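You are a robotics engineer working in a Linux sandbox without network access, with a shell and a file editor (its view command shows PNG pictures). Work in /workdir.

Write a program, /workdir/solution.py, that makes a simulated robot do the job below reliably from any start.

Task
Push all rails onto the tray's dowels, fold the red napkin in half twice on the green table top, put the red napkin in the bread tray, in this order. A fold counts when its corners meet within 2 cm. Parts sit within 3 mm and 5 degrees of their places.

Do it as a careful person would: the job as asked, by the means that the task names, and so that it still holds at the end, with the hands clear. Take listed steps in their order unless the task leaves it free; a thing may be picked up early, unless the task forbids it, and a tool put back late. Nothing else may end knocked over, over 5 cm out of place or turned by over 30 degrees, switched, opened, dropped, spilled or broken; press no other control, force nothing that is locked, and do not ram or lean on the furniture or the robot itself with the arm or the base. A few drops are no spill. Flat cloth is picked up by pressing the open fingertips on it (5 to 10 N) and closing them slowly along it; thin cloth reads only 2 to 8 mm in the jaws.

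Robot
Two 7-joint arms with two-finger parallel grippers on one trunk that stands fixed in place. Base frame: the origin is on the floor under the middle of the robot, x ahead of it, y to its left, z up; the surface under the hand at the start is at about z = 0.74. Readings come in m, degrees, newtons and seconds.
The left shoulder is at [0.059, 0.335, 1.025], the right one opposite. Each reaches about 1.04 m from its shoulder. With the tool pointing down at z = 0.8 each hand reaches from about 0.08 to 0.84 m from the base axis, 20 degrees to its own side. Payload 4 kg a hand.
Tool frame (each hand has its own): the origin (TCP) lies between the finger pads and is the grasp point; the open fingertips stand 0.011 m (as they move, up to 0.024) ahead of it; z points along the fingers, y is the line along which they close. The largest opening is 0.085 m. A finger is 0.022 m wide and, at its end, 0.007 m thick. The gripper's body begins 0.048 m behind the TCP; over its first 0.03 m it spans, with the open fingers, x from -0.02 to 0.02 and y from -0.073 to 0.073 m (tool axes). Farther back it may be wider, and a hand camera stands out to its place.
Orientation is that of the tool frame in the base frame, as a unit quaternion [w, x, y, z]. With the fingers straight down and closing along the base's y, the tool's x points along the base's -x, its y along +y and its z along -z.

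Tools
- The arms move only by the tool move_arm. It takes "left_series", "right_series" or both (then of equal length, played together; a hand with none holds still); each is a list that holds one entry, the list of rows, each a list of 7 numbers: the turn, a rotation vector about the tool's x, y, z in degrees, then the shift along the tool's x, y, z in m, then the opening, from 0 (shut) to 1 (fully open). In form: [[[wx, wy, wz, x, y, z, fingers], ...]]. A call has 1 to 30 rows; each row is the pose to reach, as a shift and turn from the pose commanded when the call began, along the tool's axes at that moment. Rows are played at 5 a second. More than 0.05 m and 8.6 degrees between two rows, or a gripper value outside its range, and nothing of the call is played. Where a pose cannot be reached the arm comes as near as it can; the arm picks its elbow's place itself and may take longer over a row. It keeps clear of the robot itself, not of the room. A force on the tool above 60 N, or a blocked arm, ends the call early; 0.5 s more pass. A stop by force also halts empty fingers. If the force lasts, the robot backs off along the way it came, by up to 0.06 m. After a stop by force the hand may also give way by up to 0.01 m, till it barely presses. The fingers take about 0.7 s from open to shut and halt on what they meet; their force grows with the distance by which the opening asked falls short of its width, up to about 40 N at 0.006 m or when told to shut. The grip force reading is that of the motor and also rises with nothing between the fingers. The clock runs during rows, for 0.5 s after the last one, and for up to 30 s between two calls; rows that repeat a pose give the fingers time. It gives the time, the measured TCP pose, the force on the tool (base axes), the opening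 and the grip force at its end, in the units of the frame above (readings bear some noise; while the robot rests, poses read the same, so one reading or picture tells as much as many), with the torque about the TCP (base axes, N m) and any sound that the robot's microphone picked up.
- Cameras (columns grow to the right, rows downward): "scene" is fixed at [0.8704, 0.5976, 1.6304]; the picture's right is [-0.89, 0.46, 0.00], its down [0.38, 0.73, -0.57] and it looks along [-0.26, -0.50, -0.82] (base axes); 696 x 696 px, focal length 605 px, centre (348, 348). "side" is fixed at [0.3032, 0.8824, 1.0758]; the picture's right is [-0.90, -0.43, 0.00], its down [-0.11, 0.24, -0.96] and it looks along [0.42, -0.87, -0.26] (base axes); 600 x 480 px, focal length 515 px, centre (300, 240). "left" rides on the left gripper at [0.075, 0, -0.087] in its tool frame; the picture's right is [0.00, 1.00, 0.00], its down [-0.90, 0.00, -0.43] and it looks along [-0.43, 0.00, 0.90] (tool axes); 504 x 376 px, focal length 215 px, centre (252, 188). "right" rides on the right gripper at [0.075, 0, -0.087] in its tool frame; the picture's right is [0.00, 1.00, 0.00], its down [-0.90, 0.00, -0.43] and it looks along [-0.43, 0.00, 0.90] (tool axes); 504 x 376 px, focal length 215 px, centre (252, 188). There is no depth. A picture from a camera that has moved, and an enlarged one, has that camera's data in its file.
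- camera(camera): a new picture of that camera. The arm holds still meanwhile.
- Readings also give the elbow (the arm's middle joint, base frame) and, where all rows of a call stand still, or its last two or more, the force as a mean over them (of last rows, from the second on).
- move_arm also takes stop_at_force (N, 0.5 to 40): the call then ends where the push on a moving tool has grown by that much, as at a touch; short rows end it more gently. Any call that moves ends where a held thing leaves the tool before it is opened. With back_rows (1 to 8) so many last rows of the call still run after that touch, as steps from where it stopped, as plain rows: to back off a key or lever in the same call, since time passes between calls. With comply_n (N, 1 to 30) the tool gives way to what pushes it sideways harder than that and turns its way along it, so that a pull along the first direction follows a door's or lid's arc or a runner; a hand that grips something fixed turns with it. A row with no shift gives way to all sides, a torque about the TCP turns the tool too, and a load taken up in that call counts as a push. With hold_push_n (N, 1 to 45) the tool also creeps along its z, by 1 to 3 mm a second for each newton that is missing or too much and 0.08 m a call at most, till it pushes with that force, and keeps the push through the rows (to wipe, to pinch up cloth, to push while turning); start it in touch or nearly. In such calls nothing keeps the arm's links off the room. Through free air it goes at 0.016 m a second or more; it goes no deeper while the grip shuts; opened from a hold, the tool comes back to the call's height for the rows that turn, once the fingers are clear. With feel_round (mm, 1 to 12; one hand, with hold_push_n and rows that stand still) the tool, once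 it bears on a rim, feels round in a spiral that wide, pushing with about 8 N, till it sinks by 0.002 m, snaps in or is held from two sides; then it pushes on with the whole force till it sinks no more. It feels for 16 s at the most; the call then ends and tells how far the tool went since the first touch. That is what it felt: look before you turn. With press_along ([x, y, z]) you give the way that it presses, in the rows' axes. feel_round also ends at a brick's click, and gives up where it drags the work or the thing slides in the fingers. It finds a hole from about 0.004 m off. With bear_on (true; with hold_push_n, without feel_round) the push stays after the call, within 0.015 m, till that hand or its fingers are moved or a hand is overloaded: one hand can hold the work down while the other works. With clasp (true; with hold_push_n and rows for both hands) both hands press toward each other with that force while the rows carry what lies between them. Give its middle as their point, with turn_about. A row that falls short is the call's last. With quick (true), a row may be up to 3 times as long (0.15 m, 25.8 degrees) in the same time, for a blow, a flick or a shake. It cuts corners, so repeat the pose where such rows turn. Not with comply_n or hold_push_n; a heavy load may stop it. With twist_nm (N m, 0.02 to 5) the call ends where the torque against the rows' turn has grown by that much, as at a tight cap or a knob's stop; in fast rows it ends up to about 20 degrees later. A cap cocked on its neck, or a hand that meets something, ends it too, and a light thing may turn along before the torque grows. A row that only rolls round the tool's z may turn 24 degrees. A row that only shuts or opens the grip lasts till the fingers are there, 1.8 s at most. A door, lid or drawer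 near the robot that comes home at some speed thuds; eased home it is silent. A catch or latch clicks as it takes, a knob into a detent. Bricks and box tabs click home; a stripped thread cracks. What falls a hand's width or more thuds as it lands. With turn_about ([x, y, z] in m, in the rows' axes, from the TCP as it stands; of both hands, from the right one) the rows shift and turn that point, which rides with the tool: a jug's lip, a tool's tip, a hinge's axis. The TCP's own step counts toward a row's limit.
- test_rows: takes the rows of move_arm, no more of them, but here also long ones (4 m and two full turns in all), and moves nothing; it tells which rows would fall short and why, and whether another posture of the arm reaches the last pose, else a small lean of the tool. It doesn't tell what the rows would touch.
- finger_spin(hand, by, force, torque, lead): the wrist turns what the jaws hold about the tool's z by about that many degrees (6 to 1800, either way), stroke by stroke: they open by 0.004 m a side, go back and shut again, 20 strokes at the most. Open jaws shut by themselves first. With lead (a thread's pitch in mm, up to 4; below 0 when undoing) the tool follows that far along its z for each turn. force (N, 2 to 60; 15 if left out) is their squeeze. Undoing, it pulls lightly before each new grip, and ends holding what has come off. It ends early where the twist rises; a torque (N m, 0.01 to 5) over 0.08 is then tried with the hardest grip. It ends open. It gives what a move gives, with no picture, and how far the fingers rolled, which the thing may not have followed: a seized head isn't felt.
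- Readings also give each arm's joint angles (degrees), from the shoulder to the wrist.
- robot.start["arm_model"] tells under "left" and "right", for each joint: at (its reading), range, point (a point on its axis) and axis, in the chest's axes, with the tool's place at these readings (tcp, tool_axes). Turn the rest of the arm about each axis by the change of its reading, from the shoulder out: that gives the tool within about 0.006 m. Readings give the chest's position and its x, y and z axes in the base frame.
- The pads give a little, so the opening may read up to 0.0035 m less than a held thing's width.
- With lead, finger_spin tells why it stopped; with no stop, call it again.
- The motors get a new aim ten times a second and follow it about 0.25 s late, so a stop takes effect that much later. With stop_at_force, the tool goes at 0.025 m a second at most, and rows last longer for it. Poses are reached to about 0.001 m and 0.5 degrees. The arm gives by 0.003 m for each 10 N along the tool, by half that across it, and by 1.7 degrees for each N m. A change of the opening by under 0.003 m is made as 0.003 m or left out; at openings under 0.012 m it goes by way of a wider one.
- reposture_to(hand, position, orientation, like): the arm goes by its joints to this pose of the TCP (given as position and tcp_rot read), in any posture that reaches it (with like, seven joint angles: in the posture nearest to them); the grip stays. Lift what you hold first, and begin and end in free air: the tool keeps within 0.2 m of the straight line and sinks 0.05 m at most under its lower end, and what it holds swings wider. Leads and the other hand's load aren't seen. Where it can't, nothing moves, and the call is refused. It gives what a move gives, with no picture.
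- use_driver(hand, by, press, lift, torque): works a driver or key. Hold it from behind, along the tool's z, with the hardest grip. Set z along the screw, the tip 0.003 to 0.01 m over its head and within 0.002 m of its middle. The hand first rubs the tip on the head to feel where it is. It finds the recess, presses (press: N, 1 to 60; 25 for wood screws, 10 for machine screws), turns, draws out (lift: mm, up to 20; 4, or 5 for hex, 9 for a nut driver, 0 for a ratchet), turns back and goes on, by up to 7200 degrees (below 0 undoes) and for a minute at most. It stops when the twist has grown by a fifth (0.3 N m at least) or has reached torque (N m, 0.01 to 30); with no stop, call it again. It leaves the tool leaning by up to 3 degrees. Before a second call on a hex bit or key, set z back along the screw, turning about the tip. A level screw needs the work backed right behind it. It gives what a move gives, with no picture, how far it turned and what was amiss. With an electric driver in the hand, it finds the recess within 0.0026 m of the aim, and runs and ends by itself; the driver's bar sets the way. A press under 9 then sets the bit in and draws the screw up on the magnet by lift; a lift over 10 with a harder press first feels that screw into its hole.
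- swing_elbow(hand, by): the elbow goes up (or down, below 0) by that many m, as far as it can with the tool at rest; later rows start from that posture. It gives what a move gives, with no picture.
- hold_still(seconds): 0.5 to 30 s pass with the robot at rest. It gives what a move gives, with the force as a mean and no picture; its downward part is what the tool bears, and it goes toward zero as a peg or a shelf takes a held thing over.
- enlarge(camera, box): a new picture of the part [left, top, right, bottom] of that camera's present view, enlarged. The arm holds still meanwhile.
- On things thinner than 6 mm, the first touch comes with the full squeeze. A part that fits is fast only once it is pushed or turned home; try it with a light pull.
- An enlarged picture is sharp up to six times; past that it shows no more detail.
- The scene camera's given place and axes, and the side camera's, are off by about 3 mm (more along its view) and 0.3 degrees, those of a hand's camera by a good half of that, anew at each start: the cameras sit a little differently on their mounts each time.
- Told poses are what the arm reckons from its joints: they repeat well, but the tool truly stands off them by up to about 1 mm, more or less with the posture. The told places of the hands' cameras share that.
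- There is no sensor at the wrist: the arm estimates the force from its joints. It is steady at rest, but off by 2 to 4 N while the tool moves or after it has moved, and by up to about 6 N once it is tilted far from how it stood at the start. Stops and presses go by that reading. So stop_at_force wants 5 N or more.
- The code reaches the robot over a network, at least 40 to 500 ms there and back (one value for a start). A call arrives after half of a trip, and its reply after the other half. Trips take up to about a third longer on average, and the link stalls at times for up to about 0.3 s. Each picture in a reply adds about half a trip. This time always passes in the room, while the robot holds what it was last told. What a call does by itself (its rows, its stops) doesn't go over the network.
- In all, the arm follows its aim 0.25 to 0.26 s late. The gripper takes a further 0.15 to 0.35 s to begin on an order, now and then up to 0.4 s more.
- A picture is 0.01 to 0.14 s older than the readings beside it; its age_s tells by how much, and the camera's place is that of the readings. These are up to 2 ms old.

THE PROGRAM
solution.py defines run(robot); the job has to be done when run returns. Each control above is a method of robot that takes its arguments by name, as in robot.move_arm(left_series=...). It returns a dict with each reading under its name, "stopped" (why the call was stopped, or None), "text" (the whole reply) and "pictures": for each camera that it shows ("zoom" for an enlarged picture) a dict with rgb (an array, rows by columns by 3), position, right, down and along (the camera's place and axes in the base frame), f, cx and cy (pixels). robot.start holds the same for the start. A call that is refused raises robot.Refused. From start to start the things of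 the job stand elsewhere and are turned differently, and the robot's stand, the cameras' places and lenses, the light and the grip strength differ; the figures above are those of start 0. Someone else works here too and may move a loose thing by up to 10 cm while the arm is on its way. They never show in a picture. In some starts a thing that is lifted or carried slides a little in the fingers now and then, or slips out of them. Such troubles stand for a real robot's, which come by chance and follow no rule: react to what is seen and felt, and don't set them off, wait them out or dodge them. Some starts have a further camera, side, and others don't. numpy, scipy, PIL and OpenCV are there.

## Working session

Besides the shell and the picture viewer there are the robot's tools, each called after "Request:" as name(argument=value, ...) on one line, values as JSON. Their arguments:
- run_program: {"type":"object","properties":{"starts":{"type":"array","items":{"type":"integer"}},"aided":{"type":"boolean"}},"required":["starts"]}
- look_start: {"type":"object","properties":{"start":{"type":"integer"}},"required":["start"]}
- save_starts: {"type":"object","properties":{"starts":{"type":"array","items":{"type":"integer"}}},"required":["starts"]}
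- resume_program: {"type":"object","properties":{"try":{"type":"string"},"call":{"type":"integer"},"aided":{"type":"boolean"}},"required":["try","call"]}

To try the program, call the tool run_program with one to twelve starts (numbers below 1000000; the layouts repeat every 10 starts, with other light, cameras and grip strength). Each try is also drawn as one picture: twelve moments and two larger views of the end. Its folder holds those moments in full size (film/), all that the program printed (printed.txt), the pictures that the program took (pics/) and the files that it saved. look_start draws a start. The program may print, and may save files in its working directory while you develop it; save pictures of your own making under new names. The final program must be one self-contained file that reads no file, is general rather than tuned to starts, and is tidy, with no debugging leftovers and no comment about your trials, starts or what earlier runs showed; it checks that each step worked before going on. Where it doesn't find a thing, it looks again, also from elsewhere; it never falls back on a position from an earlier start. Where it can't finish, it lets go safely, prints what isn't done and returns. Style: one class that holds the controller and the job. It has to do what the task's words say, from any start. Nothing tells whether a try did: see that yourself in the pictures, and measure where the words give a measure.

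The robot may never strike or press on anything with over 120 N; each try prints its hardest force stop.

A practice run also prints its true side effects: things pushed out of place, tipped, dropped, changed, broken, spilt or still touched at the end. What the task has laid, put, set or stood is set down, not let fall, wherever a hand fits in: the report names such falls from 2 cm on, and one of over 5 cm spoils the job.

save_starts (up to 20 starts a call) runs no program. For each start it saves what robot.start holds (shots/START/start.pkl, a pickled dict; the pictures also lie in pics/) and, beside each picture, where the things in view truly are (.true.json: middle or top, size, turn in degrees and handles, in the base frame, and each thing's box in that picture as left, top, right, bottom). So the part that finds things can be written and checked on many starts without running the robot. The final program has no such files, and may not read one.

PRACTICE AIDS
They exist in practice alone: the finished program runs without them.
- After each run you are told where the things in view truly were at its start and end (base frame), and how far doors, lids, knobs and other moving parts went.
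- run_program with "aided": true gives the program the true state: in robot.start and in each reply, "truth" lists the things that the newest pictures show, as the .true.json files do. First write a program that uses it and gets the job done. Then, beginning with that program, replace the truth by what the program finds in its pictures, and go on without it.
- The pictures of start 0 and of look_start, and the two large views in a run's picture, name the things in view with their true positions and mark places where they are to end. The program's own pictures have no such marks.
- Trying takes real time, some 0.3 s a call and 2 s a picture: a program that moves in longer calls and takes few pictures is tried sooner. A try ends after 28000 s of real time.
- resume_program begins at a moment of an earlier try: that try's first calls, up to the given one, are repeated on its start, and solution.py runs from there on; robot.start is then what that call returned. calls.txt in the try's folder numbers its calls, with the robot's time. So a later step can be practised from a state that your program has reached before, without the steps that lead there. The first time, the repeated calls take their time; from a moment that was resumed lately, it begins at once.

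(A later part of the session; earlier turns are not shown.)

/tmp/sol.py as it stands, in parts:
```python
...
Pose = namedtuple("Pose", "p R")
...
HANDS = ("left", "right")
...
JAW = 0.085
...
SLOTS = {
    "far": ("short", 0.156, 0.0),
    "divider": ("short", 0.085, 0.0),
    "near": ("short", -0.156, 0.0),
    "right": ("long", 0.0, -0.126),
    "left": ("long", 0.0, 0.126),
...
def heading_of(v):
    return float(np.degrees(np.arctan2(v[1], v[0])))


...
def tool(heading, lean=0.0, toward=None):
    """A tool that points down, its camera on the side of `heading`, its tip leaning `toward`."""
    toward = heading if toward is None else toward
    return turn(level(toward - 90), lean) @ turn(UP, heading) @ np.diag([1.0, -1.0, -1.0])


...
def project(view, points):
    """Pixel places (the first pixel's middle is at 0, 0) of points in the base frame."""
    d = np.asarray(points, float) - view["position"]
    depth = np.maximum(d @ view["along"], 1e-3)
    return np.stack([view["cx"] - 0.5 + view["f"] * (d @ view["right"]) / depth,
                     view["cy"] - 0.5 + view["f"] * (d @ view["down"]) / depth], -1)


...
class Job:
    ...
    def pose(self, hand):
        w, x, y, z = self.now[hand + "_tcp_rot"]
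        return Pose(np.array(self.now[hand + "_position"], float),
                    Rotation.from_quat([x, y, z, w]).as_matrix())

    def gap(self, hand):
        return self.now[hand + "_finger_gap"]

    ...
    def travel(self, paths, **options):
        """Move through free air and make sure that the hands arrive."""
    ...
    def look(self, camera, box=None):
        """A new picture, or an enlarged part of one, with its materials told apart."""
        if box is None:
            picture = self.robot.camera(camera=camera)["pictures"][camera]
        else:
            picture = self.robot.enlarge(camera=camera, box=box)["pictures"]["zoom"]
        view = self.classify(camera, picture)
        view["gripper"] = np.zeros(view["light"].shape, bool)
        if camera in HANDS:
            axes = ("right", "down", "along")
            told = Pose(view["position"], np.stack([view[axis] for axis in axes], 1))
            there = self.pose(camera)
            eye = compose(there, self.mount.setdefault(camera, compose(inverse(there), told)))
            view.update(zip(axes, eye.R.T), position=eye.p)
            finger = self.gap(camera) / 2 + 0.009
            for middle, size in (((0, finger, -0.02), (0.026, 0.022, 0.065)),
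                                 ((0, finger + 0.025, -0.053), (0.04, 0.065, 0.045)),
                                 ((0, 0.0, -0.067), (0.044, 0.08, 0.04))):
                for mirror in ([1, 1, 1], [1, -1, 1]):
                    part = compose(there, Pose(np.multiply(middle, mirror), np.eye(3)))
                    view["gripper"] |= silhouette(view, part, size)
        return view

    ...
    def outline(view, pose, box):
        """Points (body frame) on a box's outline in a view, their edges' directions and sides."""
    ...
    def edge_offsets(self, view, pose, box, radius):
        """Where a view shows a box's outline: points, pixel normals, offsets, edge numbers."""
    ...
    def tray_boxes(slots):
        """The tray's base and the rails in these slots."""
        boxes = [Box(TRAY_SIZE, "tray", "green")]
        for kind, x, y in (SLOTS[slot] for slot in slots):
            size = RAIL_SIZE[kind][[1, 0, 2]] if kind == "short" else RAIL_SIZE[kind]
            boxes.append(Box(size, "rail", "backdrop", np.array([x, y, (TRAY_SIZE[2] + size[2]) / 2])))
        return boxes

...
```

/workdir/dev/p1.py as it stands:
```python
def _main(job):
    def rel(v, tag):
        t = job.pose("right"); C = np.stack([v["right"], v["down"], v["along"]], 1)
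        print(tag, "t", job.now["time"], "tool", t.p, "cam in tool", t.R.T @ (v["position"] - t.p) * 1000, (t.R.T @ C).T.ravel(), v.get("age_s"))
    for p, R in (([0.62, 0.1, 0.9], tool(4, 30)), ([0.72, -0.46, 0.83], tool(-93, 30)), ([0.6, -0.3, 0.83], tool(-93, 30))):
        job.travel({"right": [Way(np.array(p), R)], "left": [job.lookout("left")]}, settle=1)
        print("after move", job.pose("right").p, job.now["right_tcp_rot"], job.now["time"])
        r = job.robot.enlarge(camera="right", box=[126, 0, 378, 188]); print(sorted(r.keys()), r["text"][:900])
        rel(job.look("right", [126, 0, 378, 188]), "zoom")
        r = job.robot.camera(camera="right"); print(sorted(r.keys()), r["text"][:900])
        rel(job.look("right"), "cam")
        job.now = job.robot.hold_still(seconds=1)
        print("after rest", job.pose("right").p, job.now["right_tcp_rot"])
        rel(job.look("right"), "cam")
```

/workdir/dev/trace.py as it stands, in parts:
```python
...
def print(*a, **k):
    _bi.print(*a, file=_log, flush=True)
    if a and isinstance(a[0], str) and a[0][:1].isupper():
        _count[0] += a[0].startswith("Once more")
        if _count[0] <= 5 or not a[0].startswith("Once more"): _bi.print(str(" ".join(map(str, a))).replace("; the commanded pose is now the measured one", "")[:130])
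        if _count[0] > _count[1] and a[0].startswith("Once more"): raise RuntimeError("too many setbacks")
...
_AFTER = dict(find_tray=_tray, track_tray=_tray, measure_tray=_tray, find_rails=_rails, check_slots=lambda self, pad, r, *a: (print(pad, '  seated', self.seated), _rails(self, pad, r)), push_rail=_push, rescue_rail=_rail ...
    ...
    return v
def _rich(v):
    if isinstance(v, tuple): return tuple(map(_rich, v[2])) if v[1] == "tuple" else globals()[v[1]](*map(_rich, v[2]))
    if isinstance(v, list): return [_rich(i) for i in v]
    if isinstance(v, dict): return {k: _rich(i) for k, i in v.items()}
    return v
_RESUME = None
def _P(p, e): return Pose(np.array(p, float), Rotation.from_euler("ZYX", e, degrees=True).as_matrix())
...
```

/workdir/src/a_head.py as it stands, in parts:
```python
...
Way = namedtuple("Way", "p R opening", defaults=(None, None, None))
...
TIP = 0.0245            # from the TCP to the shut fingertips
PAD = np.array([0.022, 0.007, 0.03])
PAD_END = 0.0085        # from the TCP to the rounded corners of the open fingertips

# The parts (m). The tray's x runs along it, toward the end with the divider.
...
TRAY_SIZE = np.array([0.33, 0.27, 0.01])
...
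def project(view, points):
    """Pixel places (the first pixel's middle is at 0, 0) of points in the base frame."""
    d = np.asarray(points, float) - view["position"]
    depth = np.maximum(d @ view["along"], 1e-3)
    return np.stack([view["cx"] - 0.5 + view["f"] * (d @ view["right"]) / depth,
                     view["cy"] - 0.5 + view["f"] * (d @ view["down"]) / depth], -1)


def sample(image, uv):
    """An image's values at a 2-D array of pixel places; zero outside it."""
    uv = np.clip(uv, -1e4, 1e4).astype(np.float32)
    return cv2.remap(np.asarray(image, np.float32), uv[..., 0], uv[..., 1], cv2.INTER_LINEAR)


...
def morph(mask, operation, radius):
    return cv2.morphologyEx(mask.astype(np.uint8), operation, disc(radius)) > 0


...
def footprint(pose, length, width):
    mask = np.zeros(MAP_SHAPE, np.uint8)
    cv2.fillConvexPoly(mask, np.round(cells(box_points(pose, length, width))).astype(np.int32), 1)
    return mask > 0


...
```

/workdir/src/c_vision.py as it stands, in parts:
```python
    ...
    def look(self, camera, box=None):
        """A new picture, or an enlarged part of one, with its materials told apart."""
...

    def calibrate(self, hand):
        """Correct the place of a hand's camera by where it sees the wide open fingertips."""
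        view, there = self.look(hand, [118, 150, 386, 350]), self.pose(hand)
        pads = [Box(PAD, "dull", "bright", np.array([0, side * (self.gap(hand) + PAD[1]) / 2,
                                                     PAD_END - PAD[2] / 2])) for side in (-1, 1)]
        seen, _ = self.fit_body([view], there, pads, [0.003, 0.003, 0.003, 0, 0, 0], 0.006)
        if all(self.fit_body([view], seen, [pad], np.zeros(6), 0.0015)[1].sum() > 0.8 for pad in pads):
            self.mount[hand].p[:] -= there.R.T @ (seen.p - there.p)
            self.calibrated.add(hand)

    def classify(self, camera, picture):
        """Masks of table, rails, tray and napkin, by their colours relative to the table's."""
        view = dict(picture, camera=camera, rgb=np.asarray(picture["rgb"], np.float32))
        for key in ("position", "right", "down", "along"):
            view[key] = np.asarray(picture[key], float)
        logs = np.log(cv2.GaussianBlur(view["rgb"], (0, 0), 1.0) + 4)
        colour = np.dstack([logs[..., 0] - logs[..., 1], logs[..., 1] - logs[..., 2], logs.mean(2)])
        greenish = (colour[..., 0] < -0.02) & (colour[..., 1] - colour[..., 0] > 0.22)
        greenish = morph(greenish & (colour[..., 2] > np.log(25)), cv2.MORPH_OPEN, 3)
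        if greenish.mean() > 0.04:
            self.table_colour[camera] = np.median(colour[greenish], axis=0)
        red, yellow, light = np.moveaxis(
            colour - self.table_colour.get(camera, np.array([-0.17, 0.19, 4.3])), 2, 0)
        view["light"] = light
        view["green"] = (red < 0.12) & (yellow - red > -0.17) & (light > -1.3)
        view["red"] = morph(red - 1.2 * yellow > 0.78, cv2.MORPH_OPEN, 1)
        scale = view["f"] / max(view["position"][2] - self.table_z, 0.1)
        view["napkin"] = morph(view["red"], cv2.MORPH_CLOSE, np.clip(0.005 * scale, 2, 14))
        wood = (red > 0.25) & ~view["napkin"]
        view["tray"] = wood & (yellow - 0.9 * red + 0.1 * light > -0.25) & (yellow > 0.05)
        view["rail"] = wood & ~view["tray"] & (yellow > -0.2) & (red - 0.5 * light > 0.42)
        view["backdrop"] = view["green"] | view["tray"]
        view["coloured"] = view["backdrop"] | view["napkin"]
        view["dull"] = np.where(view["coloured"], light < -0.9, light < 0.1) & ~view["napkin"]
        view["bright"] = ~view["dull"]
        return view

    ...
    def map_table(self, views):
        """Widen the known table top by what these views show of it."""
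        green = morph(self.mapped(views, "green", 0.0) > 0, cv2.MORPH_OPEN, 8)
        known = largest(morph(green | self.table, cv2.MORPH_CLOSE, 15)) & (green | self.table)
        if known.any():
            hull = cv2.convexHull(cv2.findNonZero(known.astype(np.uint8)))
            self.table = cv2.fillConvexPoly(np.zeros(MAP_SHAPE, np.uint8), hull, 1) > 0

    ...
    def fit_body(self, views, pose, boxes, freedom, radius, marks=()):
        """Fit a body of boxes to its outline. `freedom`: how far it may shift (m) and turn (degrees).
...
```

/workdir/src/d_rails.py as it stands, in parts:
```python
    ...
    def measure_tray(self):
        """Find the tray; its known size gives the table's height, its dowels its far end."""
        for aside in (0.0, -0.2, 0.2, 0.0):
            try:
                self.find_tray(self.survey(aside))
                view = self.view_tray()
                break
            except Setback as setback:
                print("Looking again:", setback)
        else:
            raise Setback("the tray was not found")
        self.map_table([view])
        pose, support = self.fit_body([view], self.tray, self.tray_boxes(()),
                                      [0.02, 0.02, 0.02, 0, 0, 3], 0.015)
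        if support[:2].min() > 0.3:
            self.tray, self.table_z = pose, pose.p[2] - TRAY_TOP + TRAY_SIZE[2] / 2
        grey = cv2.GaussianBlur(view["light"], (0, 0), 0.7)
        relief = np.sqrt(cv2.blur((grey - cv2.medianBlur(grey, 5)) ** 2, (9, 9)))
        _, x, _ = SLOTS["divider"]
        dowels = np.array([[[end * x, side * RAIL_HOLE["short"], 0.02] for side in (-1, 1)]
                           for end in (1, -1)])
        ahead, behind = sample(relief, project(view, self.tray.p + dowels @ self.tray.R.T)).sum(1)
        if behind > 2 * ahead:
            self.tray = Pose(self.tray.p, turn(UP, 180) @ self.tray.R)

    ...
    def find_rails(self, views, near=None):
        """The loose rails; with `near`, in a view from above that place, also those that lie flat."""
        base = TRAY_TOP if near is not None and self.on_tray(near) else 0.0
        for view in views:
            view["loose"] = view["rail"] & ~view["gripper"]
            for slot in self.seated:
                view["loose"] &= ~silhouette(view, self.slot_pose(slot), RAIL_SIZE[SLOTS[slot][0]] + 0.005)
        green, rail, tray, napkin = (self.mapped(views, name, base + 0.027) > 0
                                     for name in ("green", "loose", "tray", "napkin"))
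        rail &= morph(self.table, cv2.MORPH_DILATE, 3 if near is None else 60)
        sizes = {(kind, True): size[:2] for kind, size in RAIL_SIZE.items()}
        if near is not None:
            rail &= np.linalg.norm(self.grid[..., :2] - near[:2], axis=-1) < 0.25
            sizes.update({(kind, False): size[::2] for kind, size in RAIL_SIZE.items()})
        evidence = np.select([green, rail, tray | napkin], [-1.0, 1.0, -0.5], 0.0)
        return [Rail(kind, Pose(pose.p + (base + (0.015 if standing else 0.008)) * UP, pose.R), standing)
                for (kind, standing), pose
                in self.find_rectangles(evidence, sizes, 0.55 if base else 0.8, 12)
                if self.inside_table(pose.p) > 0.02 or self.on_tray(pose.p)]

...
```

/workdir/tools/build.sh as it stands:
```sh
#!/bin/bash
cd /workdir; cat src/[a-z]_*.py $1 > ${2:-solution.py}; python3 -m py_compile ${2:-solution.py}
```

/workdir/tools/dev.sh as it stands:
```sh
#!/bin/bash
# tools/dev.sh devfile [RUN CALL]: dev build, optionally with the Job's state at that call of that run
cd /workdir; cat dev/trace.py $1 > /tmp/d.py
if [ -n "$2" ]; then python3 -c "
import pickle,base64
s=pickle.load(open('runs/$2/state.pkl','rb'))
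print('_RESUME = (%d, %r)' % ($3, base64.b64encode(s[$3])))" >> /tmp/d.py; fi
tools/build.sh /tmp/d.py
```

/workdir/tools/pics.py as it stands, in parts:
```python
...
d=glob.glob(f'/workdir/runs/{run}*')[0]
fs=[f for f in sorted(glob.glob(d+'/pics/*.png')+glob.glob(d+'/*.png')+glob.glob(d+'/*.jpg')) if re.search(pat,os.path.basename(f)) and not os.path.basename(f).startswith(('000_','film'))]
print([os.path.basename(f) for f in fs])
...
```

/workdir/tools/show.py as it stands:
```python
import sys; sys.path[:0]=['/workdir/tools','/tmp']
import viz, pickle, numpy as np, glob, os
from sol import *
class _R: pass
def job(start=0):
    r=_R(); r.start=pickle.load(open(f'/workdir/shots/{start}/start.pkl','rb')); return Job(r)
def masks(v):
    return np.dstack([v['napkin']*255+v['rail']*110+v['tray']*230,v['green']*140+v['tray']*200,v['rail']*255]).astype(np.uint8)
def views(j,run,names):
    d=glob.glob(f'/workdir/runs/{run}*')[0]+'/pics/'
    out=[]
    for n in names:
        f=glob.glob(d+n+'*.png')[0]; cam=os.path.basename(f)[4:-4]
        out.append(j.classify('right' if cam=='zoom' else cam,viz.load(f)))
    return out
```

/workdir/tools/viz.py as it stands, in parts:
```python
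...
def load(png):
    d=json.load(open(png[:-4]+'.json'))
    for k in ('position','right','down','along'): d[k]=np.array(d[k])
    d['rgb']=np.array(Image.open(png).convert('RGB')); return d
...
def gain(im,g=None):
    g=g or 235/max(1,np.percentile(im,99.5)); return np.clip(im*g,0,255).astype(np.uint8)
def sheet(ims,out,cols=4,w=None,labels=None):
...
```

View /tmp/m.png

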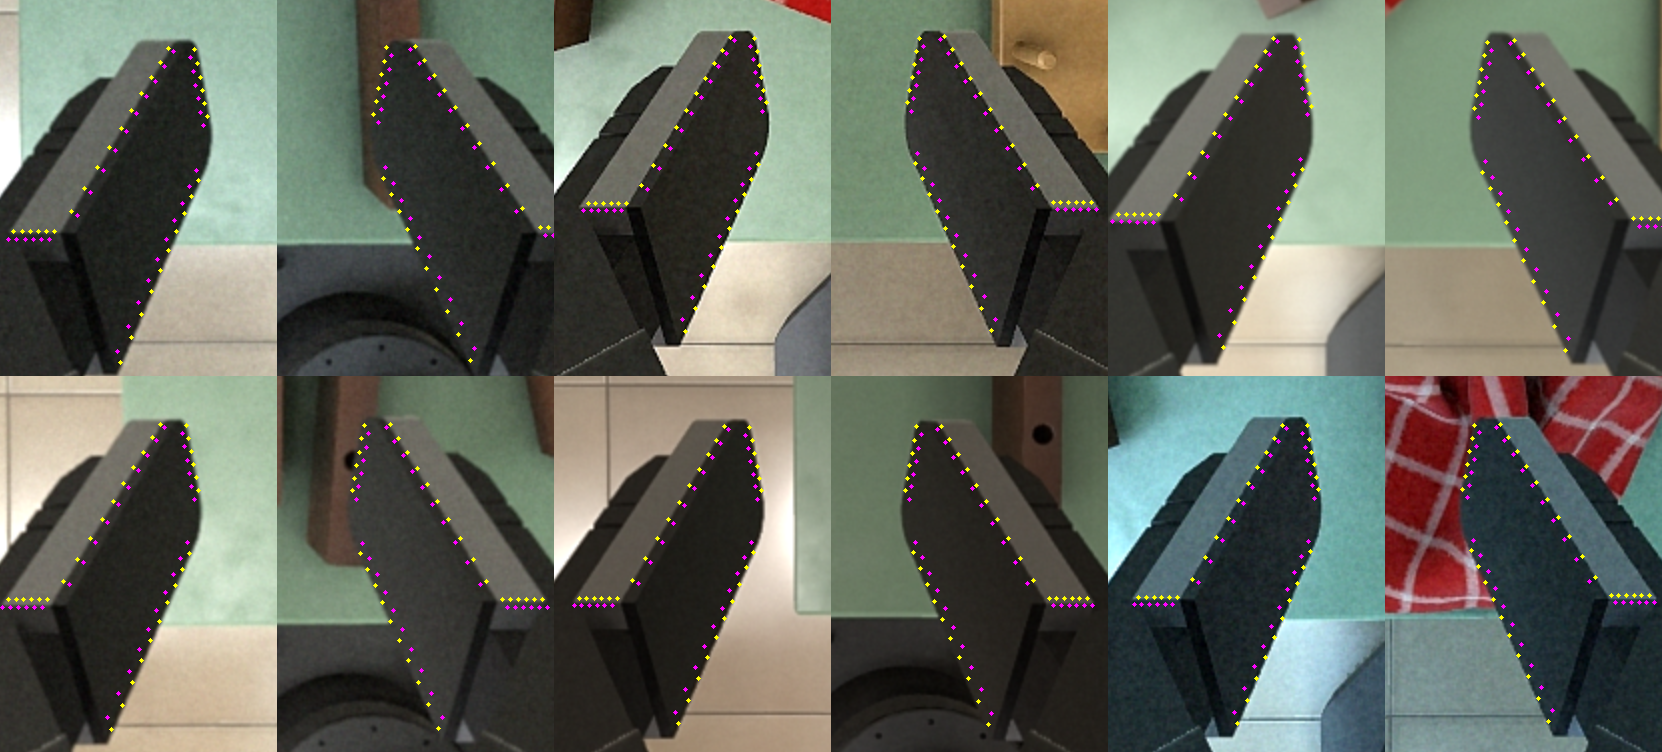

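```bash
cd /workdir && python3 - <<'EOF'
p='src/c_vision.py'; s=open(p).read()
a=s.index('    def calibrate(self, hand):'); b=s.index('    def classify(')
s=s[:a]+'''    def calibrate(self, hand):
        """Correct the place of a hand's camera by where it sees the wide open fingers' pads.

        Their dark inner faces are set off by a light strip along the camera's side.
        """
        view, there = self.look(hand, [118, 150, 386, 350]), self.pose(hand)
        (x, y, z), spread = np.eye(3) * 0.001, np.linspace(-1, 1, 8)[:, None]
        face, side = 43 * y, (14 * spread - 9.5) * z
        edges = [(face + 11.5 * x + side, 0.5 * y, -0.5 * x), (face - 11.5 * x + side, -x, x),
                 (face + 11.5 * x + (3 + 2 * spread) * y - 27 * z, 0.5 * z, -0.5 * z),
                 (face + 11.5 * z + 6 * spread * x, z, -z)]
        pairs = [np.vstack([(edge[0] + edge[i]) * [1, mirror, 1] for edge in edges for mirror in (1, -1)])
                 for i in (1, 2)]
        shift = np.zeros(3)
        for step in (0.001, 0.0002):
            shifts = shift + step * (np.indices((17, 17, 17)).reshape(3, -1).T - 8)
            light, dark = (sample(view["light"], project(view, there.p + (points + shifts[:, None])
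                                                         @ there.R.T)) for points in pairs)
            scores = np.tanh((light - dark) / 0.4).mean(1)
            shift = shifts[np.argmax(scores)]
        if scores.max() > 0.5:
            self.mount[hand].p[:] -= shift
            self.calibrated.add(hand)

'''+s[b:]
s=s.replace('''        view["dull"] = np.where(view["coloured"], light < -0.9, light < 0.1) & ~view["napkin"]
        view["bright"] = ~view["dull"]
''','')
open(p,'w').write(s)
p='src/a_head.py'; s=open(p).read()
s=s.replace('''PAD = np.array([0.022, 0.007, 0.03])
PAD_END = 0.0085        # from the TCP to the rounded corners of the open fingertips
''','')
open(p,'w').write(s)
p='src/d_rails.py'; s=open(p).read()
s=s.replace('''        rail &= morph(self.table, cv2.MORPH_DILATE, 3 if near is None else 60)
''','''        rail &= morph(self.table | footprint(self.tray, *TRAY_SIZE[:2]), cv2.MORPH_DILATE, 4)
''')
s=s.replace('''        self.map_table([view])
        pose, support''','''        self.map_table([view])
        self.travel({"right": [Way(np.r_[self.tray.p[:2] - [0.04, 0], self.table_z + 0.19])]}, settle=1)
        view = self.look("right")
        pose, support''')
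s=s.replace('''        relief = np.sqrt(cv2.blur((grey - cv2.medianBlur(grey, 5)) ** 2, (9, 9)))''','''        relief = np.sqrt(np.abs(cv2.blur((grey - cv2.medianBlur(grey, 5)) ** 2, (9, 9))))''')
open(p,'w').write(s)
EOF
cat >> dev/trace.py <<'EOF'
_AFTER["calibrate"] = lambda self, pad, r, hand: print(pad, "mount", hand, self.mount[hand].p * 1000, self.calibrated)
EOF
tools/dev.sh
```

```text
(no output)
```

Request:
run_program(starts=[14,11], aided=true)

```text
start 14: the program ran to its end; ended at 309 s after 168 calls; force stops 0; side effects: none; picture: runs/023_start14/film.png
truly, at the start (base frame, m): short tray rail middle [0.707, -0.051, 0.755], turned -1.0 degrees; short tray rail middle [0.811, 0.026, 0.755], turned 6.0 degrees; short tray rail middle [0.693, 0.123, 0.755], turned -167.0 degrees; long tray rail middle [0.71, 0.189, 0.755], turned 0.0 degrees; long tray rail middle [0.777, 0.321, 0.755], turned 2.0 degrees; red napkin middle [0.634, -0.218, 0.755], its own corners [[0.674, -0.182, 0.741], [0.724, -0.252, 0.76], [0.641, -0.31, 0.741], [0.537, -0.122, 0.742]], 36% lying open; green table top top [0.77, -0.18, 0.74], turned -90.0 degrees; bread tray inside top [0.675, -0.515, 0.752], turned -90.0 degrees; bread tray middle [0.71, -0.515, 0.758], turned -90.0 degrees
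truly, at the end (base frame, m): short tray rail middle [0.87, -0.529, 0.767], turned -93.0 degrees; short tray rail middle [0.558, -0.512, 0.767], turned -93.0 degrees; short tray rail middle [0.799, -0.524, 0.767], turned 87.0 degrees; long tray rail middle [0.707, -0.646, 0.767], turned -3.0 degrees; long tray rail middle [0.72, -0.394, 0.767], turned -3.0 degrees; red napkin middle [0.634, -0.218, 0.755], its own corners [[0.674, -0.182, 0.741], [0.724, -0.252, 0.76], [0.641, -0.31, 0.741], [0.537, -0.122, 0.742]], 36% lying open; green table top top [0.77, -0.18, 0.74], turned -90.0 degrees; bread tray inside top [0.678, -0.518, 0.752], turned -93.0 degrees; bread tray middle [0.714, -0.52, 0.758], turned -93.0 degrees
END call 168 t 308.0

start 11: the program ran to its end; ended at 413 s after 222 calls; force stops 0; side effects: none; picture: runs/023_start11/film.png
truly, at the start (base frame, m): short tray rail middle [0.658, 0.085, 0.755], turned -162.0 degrees; short tray rail middle [0.747, 0.191, 0.755], turned 179.0 degrees; short tray rail middle [0.71, 0.241, 0.755], turned 0.0 degrees; long tray rail middle [0.72, 0.303, 0.755], turned -8.0 degrees; long tray rail middle [0.691, 0.423, 0.755], turned -13.0 degrees; red napkin middle [0.696, -0.08, 0.758], its own corners [[0.727, -0.055, 0.741], [0.767, -0.117, 0.759], [0.688, -0.214, 0.741], [0.616, 0.012, 0.741]], 32% lying open; green table top top [0.77, -0.08, 0.74], turned -90.0 degrees; bread tray inside top [0.675, -0.415, 0.752], turned -90.0 degrees; bread tray middle [0.71, -0.415, 0.758], turned -90.0 degrees
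truly, at the end (base frame, m): short tray rail middle [0.866, -0.428, 0.767], turned 88.0 degrees; short tray rail middle [0.555, -0.415, 0.767], turned 88.0 degrees; short tray rail middle [0.795, -0.425, 0.767], turned -92.0 degrees; long tray rail middle [0.705, -0.547, 0.767], turned -2.0 degrees; long tray rail middle [0.716, -0.296, 0.767], turned -2.0 degrees; red napkin middle [0.693, -0.077, 0.755], its own corners [[0.727, -0.055, 0.741], [0.768, -0.114, 0.759], [0.686, -0.221, 0.741], [0.616, 0.012, 0.741]], 33% lying open; green table top top [0.77, -0.08, 0.74], turned -90.0 degrees; bread tray inside top [0.675, -0.42, 0.752], turned -92.0 degrees; bread tray middle [0.71, -0.422, 0.758], turned -92.0 degrees
END call 222 t 411.8
```

```bash
cd /workdir; for s in 14 11; do grep -E 'mount|^> |touch:|off goal|seated|^  > (pick|rescue|slide)' runs/023_start$s/log.txt | grep -vE 'draw_tray|put_tray|fetch' | cut -c1-150 | sed 's/P(\[.*\])//' | head -70; grep -m4 'table_z' runs/023_start$s/log.txt | tail -2 | cut -c1-150; done
```

```text
> measure_tray ()  [call 0 t=0]
   mount right [ 76.4623  -0.8031 -89.2926] {'right'}
   mount left [ 76.7885  -0.0072 -89.3462] {'right', 'left'}
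   seated []
  > slide_tray ([-0.1132 -0.0334  0.    ])  [call 13 t=18]
  > pick_rail (right, (short, , True))  [call 26 t=37]
> seat_rail (far, )  [call 31 t=48]
      [41] row 3 (right hand): it sank and bears again, or is held from two sides ['the right tool went since the first touch: [-0.003, -0.0005, -0.01
     off goal mm [-2.3 -2.  -1.8] [-2.5, 1.3, 2.0]
   seated ['far']
  > pick_rail (right, (short, , True))  [call 49 t=82]
> seat_rail (divider, )  [call 54 t=93]
      [64] row 3 (right hand): it sank and bears again, or is held from two sides ['the right tool went since the first touch: [-0.0002, -0.0007, -0.0
     off goal mm [1.2 0.8 0.5] [-2.1, 3.8, 2.8]
   seated ['far', 'divider']
  > slide_tray ([0.1119 0.0259 0.    ])  [call 69 t=123]
  > pick_rail (right, (short, , True))  [call 82 t=143]
> seat_rail (near, )  [call 87 t=156]
     off goal mm [-0.4 -0.9  0.3] [-3.5, 1.7, 3.4]
   seated ['far', 'divider', 'near']
  > pick_rail (left, (long, , True))  [call 105 t=182]
  > pick_rail (right, (long, , True))  [call 114 t=200]
> seat_rail (right, )  [call 119 t=211]
      [129] row 3 (right hand): it sank and bears again, or is held from two sides ['the right tool went since the first touch: [-0.0019, 0.0018, -0.0
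     off goal mm [1.8 1.3 5.9] [-1.2, 2.3, 5.5]
   seated ['far', 'divider', 'near', 'right']
  > pick_rail (left, (long, , True))  [call 139 t=259]
  > pick_rail (right, (long, , True))  [call 148 t=278]
> seat_rail (left, )  [call 153 t=287]
     off goal mm [ 0.4 -0.6  0.2] [-3.4, 1.8, 0.5]
   seated ['far', 'divider', 'near', 'right', 'left']
   tray P([ 0.709  -0.5133  0.7445]|[0.1 0.  0. ]) err mm [-1.   1.7] true yaw -90.0 tilt 0 table_z 0.7375
       tray P([ 0.7088 -0.5141  0.7445]|[-0.1  0.   0. ]) err mm [-1.2  0.9] true yaw -90.0 tilt 0 table_z 0.7375
> measure_tray ()  [call 0 t=0]
   mount right [ 75.0194  -1.2043 -85.3602] {'right'}
   mount left [ 71.4707   0.3964 -85.9021] {'right', 'left'}
   seated []
  > slide_tray ([-0.113 -0.034 -0.   ])  [call 13 t=20]
  > pick_rail (right, (short, , True))  [call 26 t=41]
> seat_rail (far, )  [call 31 t=53]
     off goal mm [ 0.3 -0.1 -0. ] [-0.7, 2.2, 2.3]
   seated ['far']
  > pick_rail (left, (short, , True))  [call 49 t=83]
  > rescue_rail (left, (short, )  [call 51 t=89]
  > pick_rail (right, (short, , True))  [call 63 t=116]
> seat_rail (divider, )  [call 68 t=127]
      [78] row 3 (right hand): it sank and bears again, or is held from two sides ['the right tool went since the first touch: [-0.0003, -0.0001, -0.0
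     off goal mm [-0.4 -0.2 -0.2] [-0.9, 3.4, 2.0]
   seated ['far', 'divider']
  > slide_tray ([0.1104 0.0321 0.    ])  [call 82 t=153]
  > pick_rail (right, (short, , True))  [call 95 t=174]
> seat_rail (near, )  [call 100 t=187]
     off goal mm [ 1.2 -0.1  0.1] [2.2, 2.7, 2.4]
   seated ['far', 'divider']
> rescue_rail (right, (short, )  [call 118 t=215]
   seated ['far', 'divider']
  > pick_rail (right, (short, , True))  [call 137 t=257]
> seat_rail (near, )  [call 142 t=269]
     off goal mm [ 0.2 -0.1  0.2] [0.8, 2.7, 1.8]
   seated ['far', 'divider', 'near']
  > pick_rail (left, (long, , True))  [call 160 t=298]
  > pick_rail (right, (long, , True))  [call 169 t=318]
> seat_rail (right, )  [call 174 t=330]
     off goal mm [0.9 0.  0.2] [0.5, 1.7, 1.7]
   seated ['far', 'divider', 'near', 'right']
  > pick_rail (left, (long, , True))  [call 193 t=358]
  > pick_rail (right, (long, , True))  [call 202 t=379]
> seat_rail (left, )  [call 207 t=389]
     off goal mm [0.4 0.3 0.4] [0.1, 1.2, 1.6]
   seated ['far', 'divider', 'near', 'right', 'left']
   tray P([ 0.7093 -0.4139  0.7443]|[0.5 0.  0. ]) err mm [-0.7  1.1] true yaw -90.0 tilt 0 table_z 0.7373
   tray P([ 0.7098 -0.4135  0.7443]|[0.3 0.  0. ]) err mm [-0.2  1.5] true yaw -90.0 tilt 0 table_z 0.7373
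```

```bash
cd /workdir && tools/build.sh "" /tmp/sol.py; cat >> tools/show.py <<'EOF'
import sol, zlib, re
_src=open('/workdir/dev/trace.py').read(); exec(_src[_src.index('def _rich'):_src.index('_RESUME = None')], vars(sol))
def at(run,call):
    """Job with the state after `call` calls of a run (offline)."""
    j=job(0); vars(j).update(sol._rich(pickle.loads(zlib.decompress(pickle.load(open(f'/workdir/runs/{run}/state.pkl','rb'))[call])))); return j
_M=np.array([[0,1,0],[-.9023,0,-.431],[-.431,0,.9023]]).T
def pic(run,call):
    """file of the picture taken by call number `call` (1-based as in log.txt)"""
    d=f'/workdir/runs/{run}'; L=[l.split() for l in open(d+'/calls.txt') if l[0].isdigit()]
    fs=[f for f in sorted(glob.glob(d+'/pics/*.png')) if not os.path.basename(f).startswith('000')]
    k=[int(l[0]) for l in L if l[-1] in ('camera','enlarge')]
    return fs[k.index(call)-len(k)]
def see(run,call,cam=None):
    """(job, view) for the picture of that call, with the calibrated camera place"""
    j=at(run,call-1); f=pic(run,call); c=viz.load(f); cam=cam or os.path.basename(f)[4:-4].replace('zoom','right')
    class R:
        def camera(s,camera): return {"pictures":{camera:c}}
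    j.robot=R()
    if cam in HANDS:
        Rt=np.stack([c['right'],c['down'],c['along']],1)@_M.T; q=Rotation.from_matrix(Rt).as_quat()
        j.now=dict(j.now); j.now.update({cam+'_position':c['position']-Rt@[.075,0,-.087],cam+'_tcp_rot':[q[3],*q[:3]],cam+'_finger_gap':j.opening[cam]*JAW})
    return j,j.look(cam)
def draw(j,v,pose,boxes,z=2):
    im=cv2.resize(viz.gain(v['rgb']),None,fx=z,fy=z); P=lambda u: tuple(np.round(u*z+(z-1)/2).astype(int).tolist())
    for b in boxes:
        pts,nrm,off,_=j.edge_offsets(v,pose,b,0.003)
        for u in project(v,pose.p+j.outline(v,pose,b)[0]@pose.R.T): cv2.circle(im,P(u),1,(255,255,0),-1)
        for u in project(v,pose.p+pts@pose.R.T)+nrm*off[:,None]: cv2.circle(im,P(u),1,(255,0,255),-1)
    return im
EOF
sed -n '8,16p' runs/023_start11/log.txt | cut -c1-150; grep -A12 'pick_rail (left, (short' runs/023_start11/log.txt | cut -c1-150 | head -5; grep -B18 '^> rescue_rail' runs/023_start11/log.txt | cut -c1-150 | head -16; cat > /tmp/t.py <<'EOF'
import sys; sys.path.insert(0,'/workdir/tools')
from show import *
r='023_start11'
j,v=see(r,11); a=draw(j,v,at(r,12).tray,j.tray_boxes(()))
j,v2=see(r,114); b=draw(j,v2,at(r,115).tray,j.tray_boxes(SLOTS))
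j,v3=see(r,51)
viz.sheet([a,b,np.hstack([viz.gain(v3['rgb']),masks(v3)]),np.hstack([masks(v),masks(v2)])],'/tmp/m.png',2)
EOF
python3 /tmp/t.py
```

```text
     tray P([ 0.7088 -0.4145  0.747 ]|[0.5 0.  0. ]) err mm [-1.2  0.5] true yaw -90.0 tilt 0 table_z 0.7400
    < fit_body = (P([ 0.7092 -0.4131  0.747 ]|[0.4 0.  0. ]), [0.9756 0.939  0.9552 0.3582]) [call 9 cpu 0.0]
  < track_tray = True [call 9 cpu 0.0]
     tray P([ 0.7092 -0.4131  0.747 ]|[0.4 0.  0. ]) err mm [-0.8  1.9] true yaw -90.0 tilt 0 table_z 0.7400
  < fit_body = (P([ 0.7093 -0.4139  0.7443]|[0.5 0.  0. ]), [0.6707 0.6707 0.8657 0.8955]) [call 11 cpu 0.0]
   tray P([ 0.7093 -0.4139  0.7443]|[0.5 0.  0. ]) err mm [-0.7  1.1] true yaw -90.0 tilt 0 table_z 0.7373
  < fit_body = (P([ 0.7098 -0.4135  0.7443]|[0.3 0.  0. ]), [0.939  0.9146 0.9552 0.8955]) [call 13 cpu 0.0]
< track_tray = True [call 13 cpu 0.0]
   tray P([ 0.7098 -0.4135  0.7443]|[0.3 0.  0. ]) err mm [-0.2  1.5] true yaw -90.0 tilt 0 table_z 0.7373
  > pick_rail (left, (short, P([0.7477 0.1983 0.7523]|[-4.  0.  0.]), True))  [call 49 t=83]
    < fit_body = (P([0.7477 0.1983 0.7523]|[-4.  0.  0.]), [0. 0. 0. 0.]) [call 51 cpu 0.0]
    < find_hole = None [call 51 cpu 0.0]
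  > rescue_rail (left, (short, P([0.7477 0.1983 0.7523]|[-4.  0.  0.]), True), P([0.66   0.06   0.7523]|[0. 0. 0.]))  [call 51 t=89]
    < find_rails = ((short, P([0.7122 0.1204 0.7523]|[-4.  0.  0.]), True), (short, P([0.713  0.238  0.7523]|[0. 0. 0.]), True)) [call 54 cpu 0.5]
  < fit_body = (P([ 0.7115 -0.4201  0.7443]|[-2.1 -0.   0. ]), [1.1829 1.1463 2.597  1.7463]) [call 114 cpu 0.0]
< track_tray = True [call 114 cpu 0.0]
   tray P([ 0.7115 -0.4201  0.7443]|[-2.1 -0.   0. ]) err mm [0.5 0.9] true yaw -93.0 tilt 0 table_z 0.7373
  < find_hole = [200.4232  18.0577] [call 114 cpu 0.0]
  < find_hole = [313.1602  23.1479] [call 114 cpu 0.0]
  < find_hole = [198.848   65.6894] [call 114 cpu 0.0]
  < find_hole = [311.1998  70.4173] [call 114 cpu 0.0]
  < find_hole = None [call 114 cpu 0.0]
  < find_hole = [304.2554 229.2712] [call 114 cpu 0.0]
  < find_hole = None [call 114 cpu 0.0]
  < find_hole = None [call 114 cpu 0.0]
  < fit_body = (P([ 0.7118 -0.4201  0.7443]|[-2.1 -0.   0. ]), [1.0976 1.1341 1.7463 1.6418]) [call 114 cpu 0.0]
< check_slots = None [call 114 cpu 0.0]
   seated ['far', 'divider']
   true: [('s', [0.866, -0.428, 0.767], 87.0, 0), ('s', [0.555, -0.415, 0.767], 88.0, 0), ('s', [0.795, -0.425, 0.767], -93.0, 0), ('l', [0.72, 0.303,
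< find_rails = ((short, P([ 0.5558 -0.4144  0.7643]|[88.  0.  0.]), True)) [call 114 cpu 0.4]
```

View /tmp/m.png

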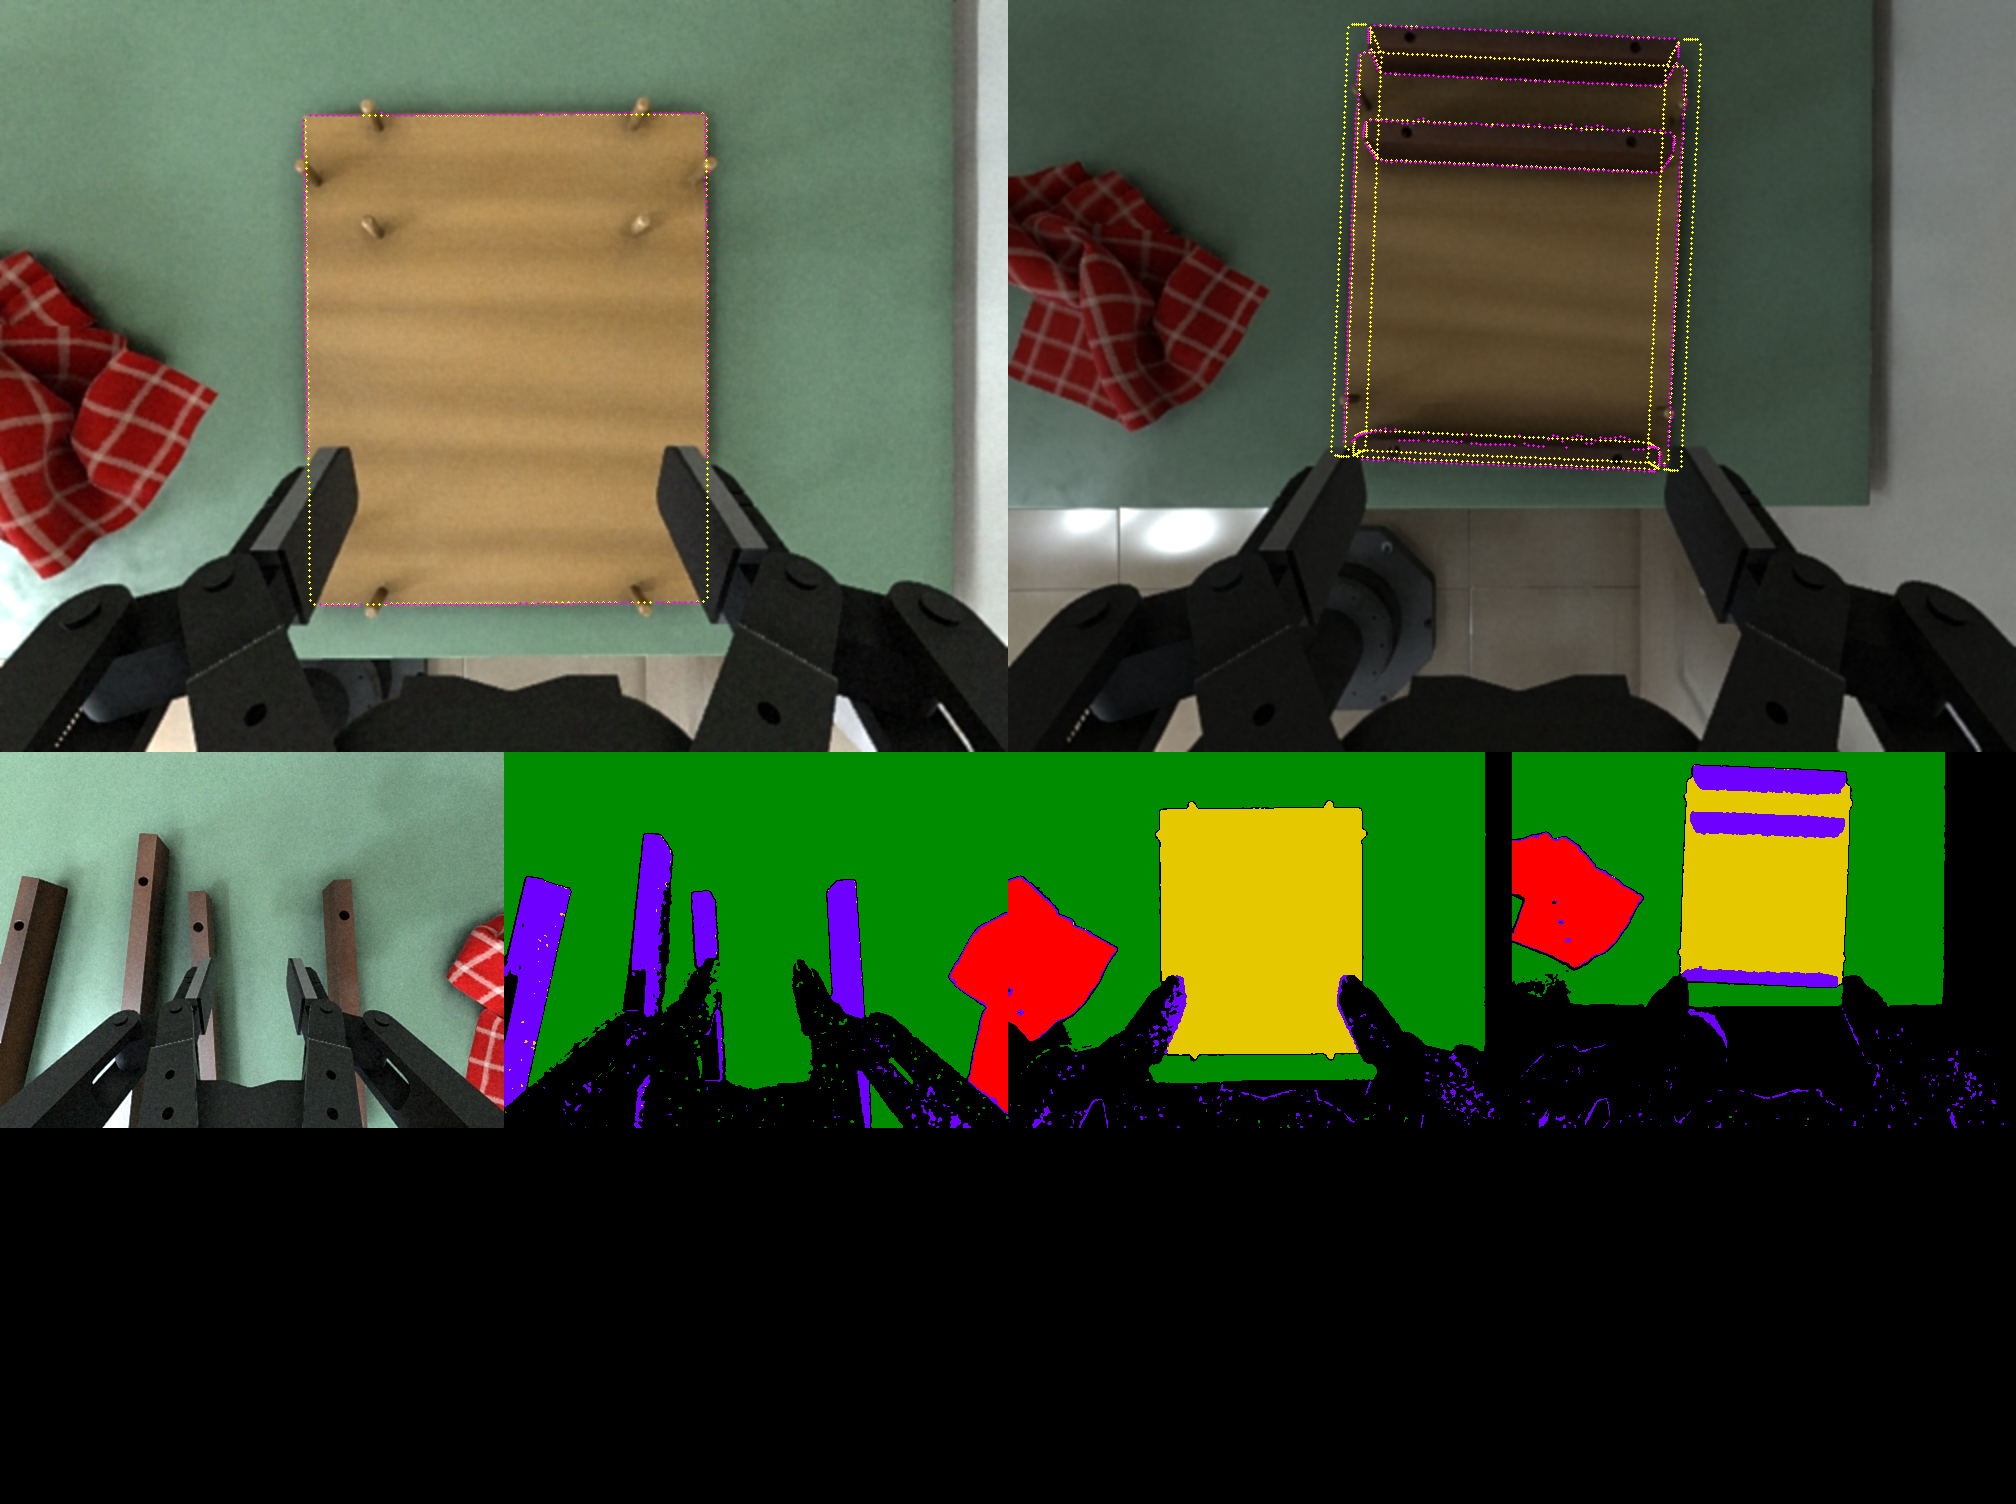

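```bash
cd /workdir && cat > /tmp/t.py <<'EOF'
import sys; sys.path.insert(0,'/workdir/tools')
from show import *
import show
np.set_printoptions(precision=1,suppress=True)
ty={0:-.08,1:-.08,2:-.08,3:-.13,4:-.18,5:-.08,6:-.03,7:-.08,8:-.13,9:-.08}
class R:
    def enlarge(s,camera,box): return {"pictures":{"zoom":s.pic}}
    def camera(s,camera): return {"pictures":{camera:s.pic}}
def put(j,c):
    j.robot.pic=c; Rt=np.stack([c['right'],c['down'],c['along']],1)@show._M.T; q=Rotation.from_matrix(Rt).as_quat()
    j.now={'right_position':c['position']-Rt@[.075,0,-.087],'right_tcp_rot':[q[3],*q[:3]],'right_finger_gap':.0853}
for d in sorted(glob.glob('/workdir/runs/022*')+glob.glob('/workdir/runs/017*')):
    j=job(3); j.robot=R()
    c=[c for c in map(viz.load,sorted(glob.glob(d+'/pics/00[45]_zoom.png'))) if c['position'][1]<0][0]
    put(j,c); j.calibrate('right'); put(j,viz.load(sorted(glob.glob(d+'/pics/01*_right.png'))[0])); v=j.look('right')
    t=Pose(np.array([.71,ty[int(d[-1])]-.335,.747]),np.eye(3))
    pose,sup=j.fit_body([v],t,j.tray_boxes(()),[.02,.02,.02,0,0,3],0.015)
    sh=j.mount['right'].p-[.075,0,-.087]
    print(d[-7:],'err',(pose.p-t.p)*1000,'yaw %.2f'%heading_of(pose.R[:,0]),'cam shift',tool(0,25)@sh*1000,sup)
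EOF
python3 /tmp/t.py
```

```text
_start2 err [-0.6 -0.1 -1.3] yaw -0.01 cam shift [-1.  -1.8 -2.7] [0.6 0.6 0.9 0.9]
_start3 err [ 0.8 -0.1 -1.3] yaw -0.13 cam shift [-1.3 -0.2 -0.6] [0.7 0.6 0.9 0.9]
_start4 err [-1.9  0.  -2. ] yaw -0.02 cam shift [ 0.6 -0.6  2.5] [0.6 0.6 0.9 0.9]
_start5 err [-2.3 -0.6 -2.2] yaw 0.09 cam shift [-1.1  0.8  3.2] [0.6 0.6 0.9 0.9]
_start7 err [-0.1 -0.8 -2.9] yaw -0.28 cam shift [ 1.2 -0.2  0.8] [0.7 0.6 0.9 0.9]
_start8 err [-2.1 -0.8 -1.8] yaw -0.09 cam shift [-1.7 -0.6 -3. ] [0.7 0.6 0.9 0.9]
_start9 err [ 0.2  1.3 -1.5] yaw -0.09 cam shift [ 0.  -0.4 -1.5] [0.7 0.6 0.9 0.9]
start10 err [ 0.3 -0.8 -1.1] yaw -0.01 cam shift [-2.  -2.  -1.4] [0.9 1.  0.9 0.9]
start11 err [-0.8  2.6 -2.1] yaw 0.35 cam shift [ 0.9  1.  -1.4] [0.9 0.9 1.  0.9]
start13 err [-0.6  0.8 -2.5] yaw 0.14 cam shift [-1.5  0.8 -1.6] [0.9 0.9 1.  0.9]
start14 err [-0.5  3.1 -2.1] yaw -0.02 cam shift [0.3 0.8 2.6] [0.9 0.9 0.9 0.9]
start15 err [ 1.9  0.  -1. ] yaw -0.20 cam shift [ 0.  -0.   0.4] [1.  0.9 1.  0.9]
start16 err [ 1.1 -0.3 -1.1] yaw -0.08 cam shift [-0.9  1.   2. ] [0.9 0.9 0.9 0.9]
start18 err [-2.  -1.1 -2.4] yaw 0.00 cam shift [1.1 0.8 1. ] [0.9 0.9 1.  0.9]
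```

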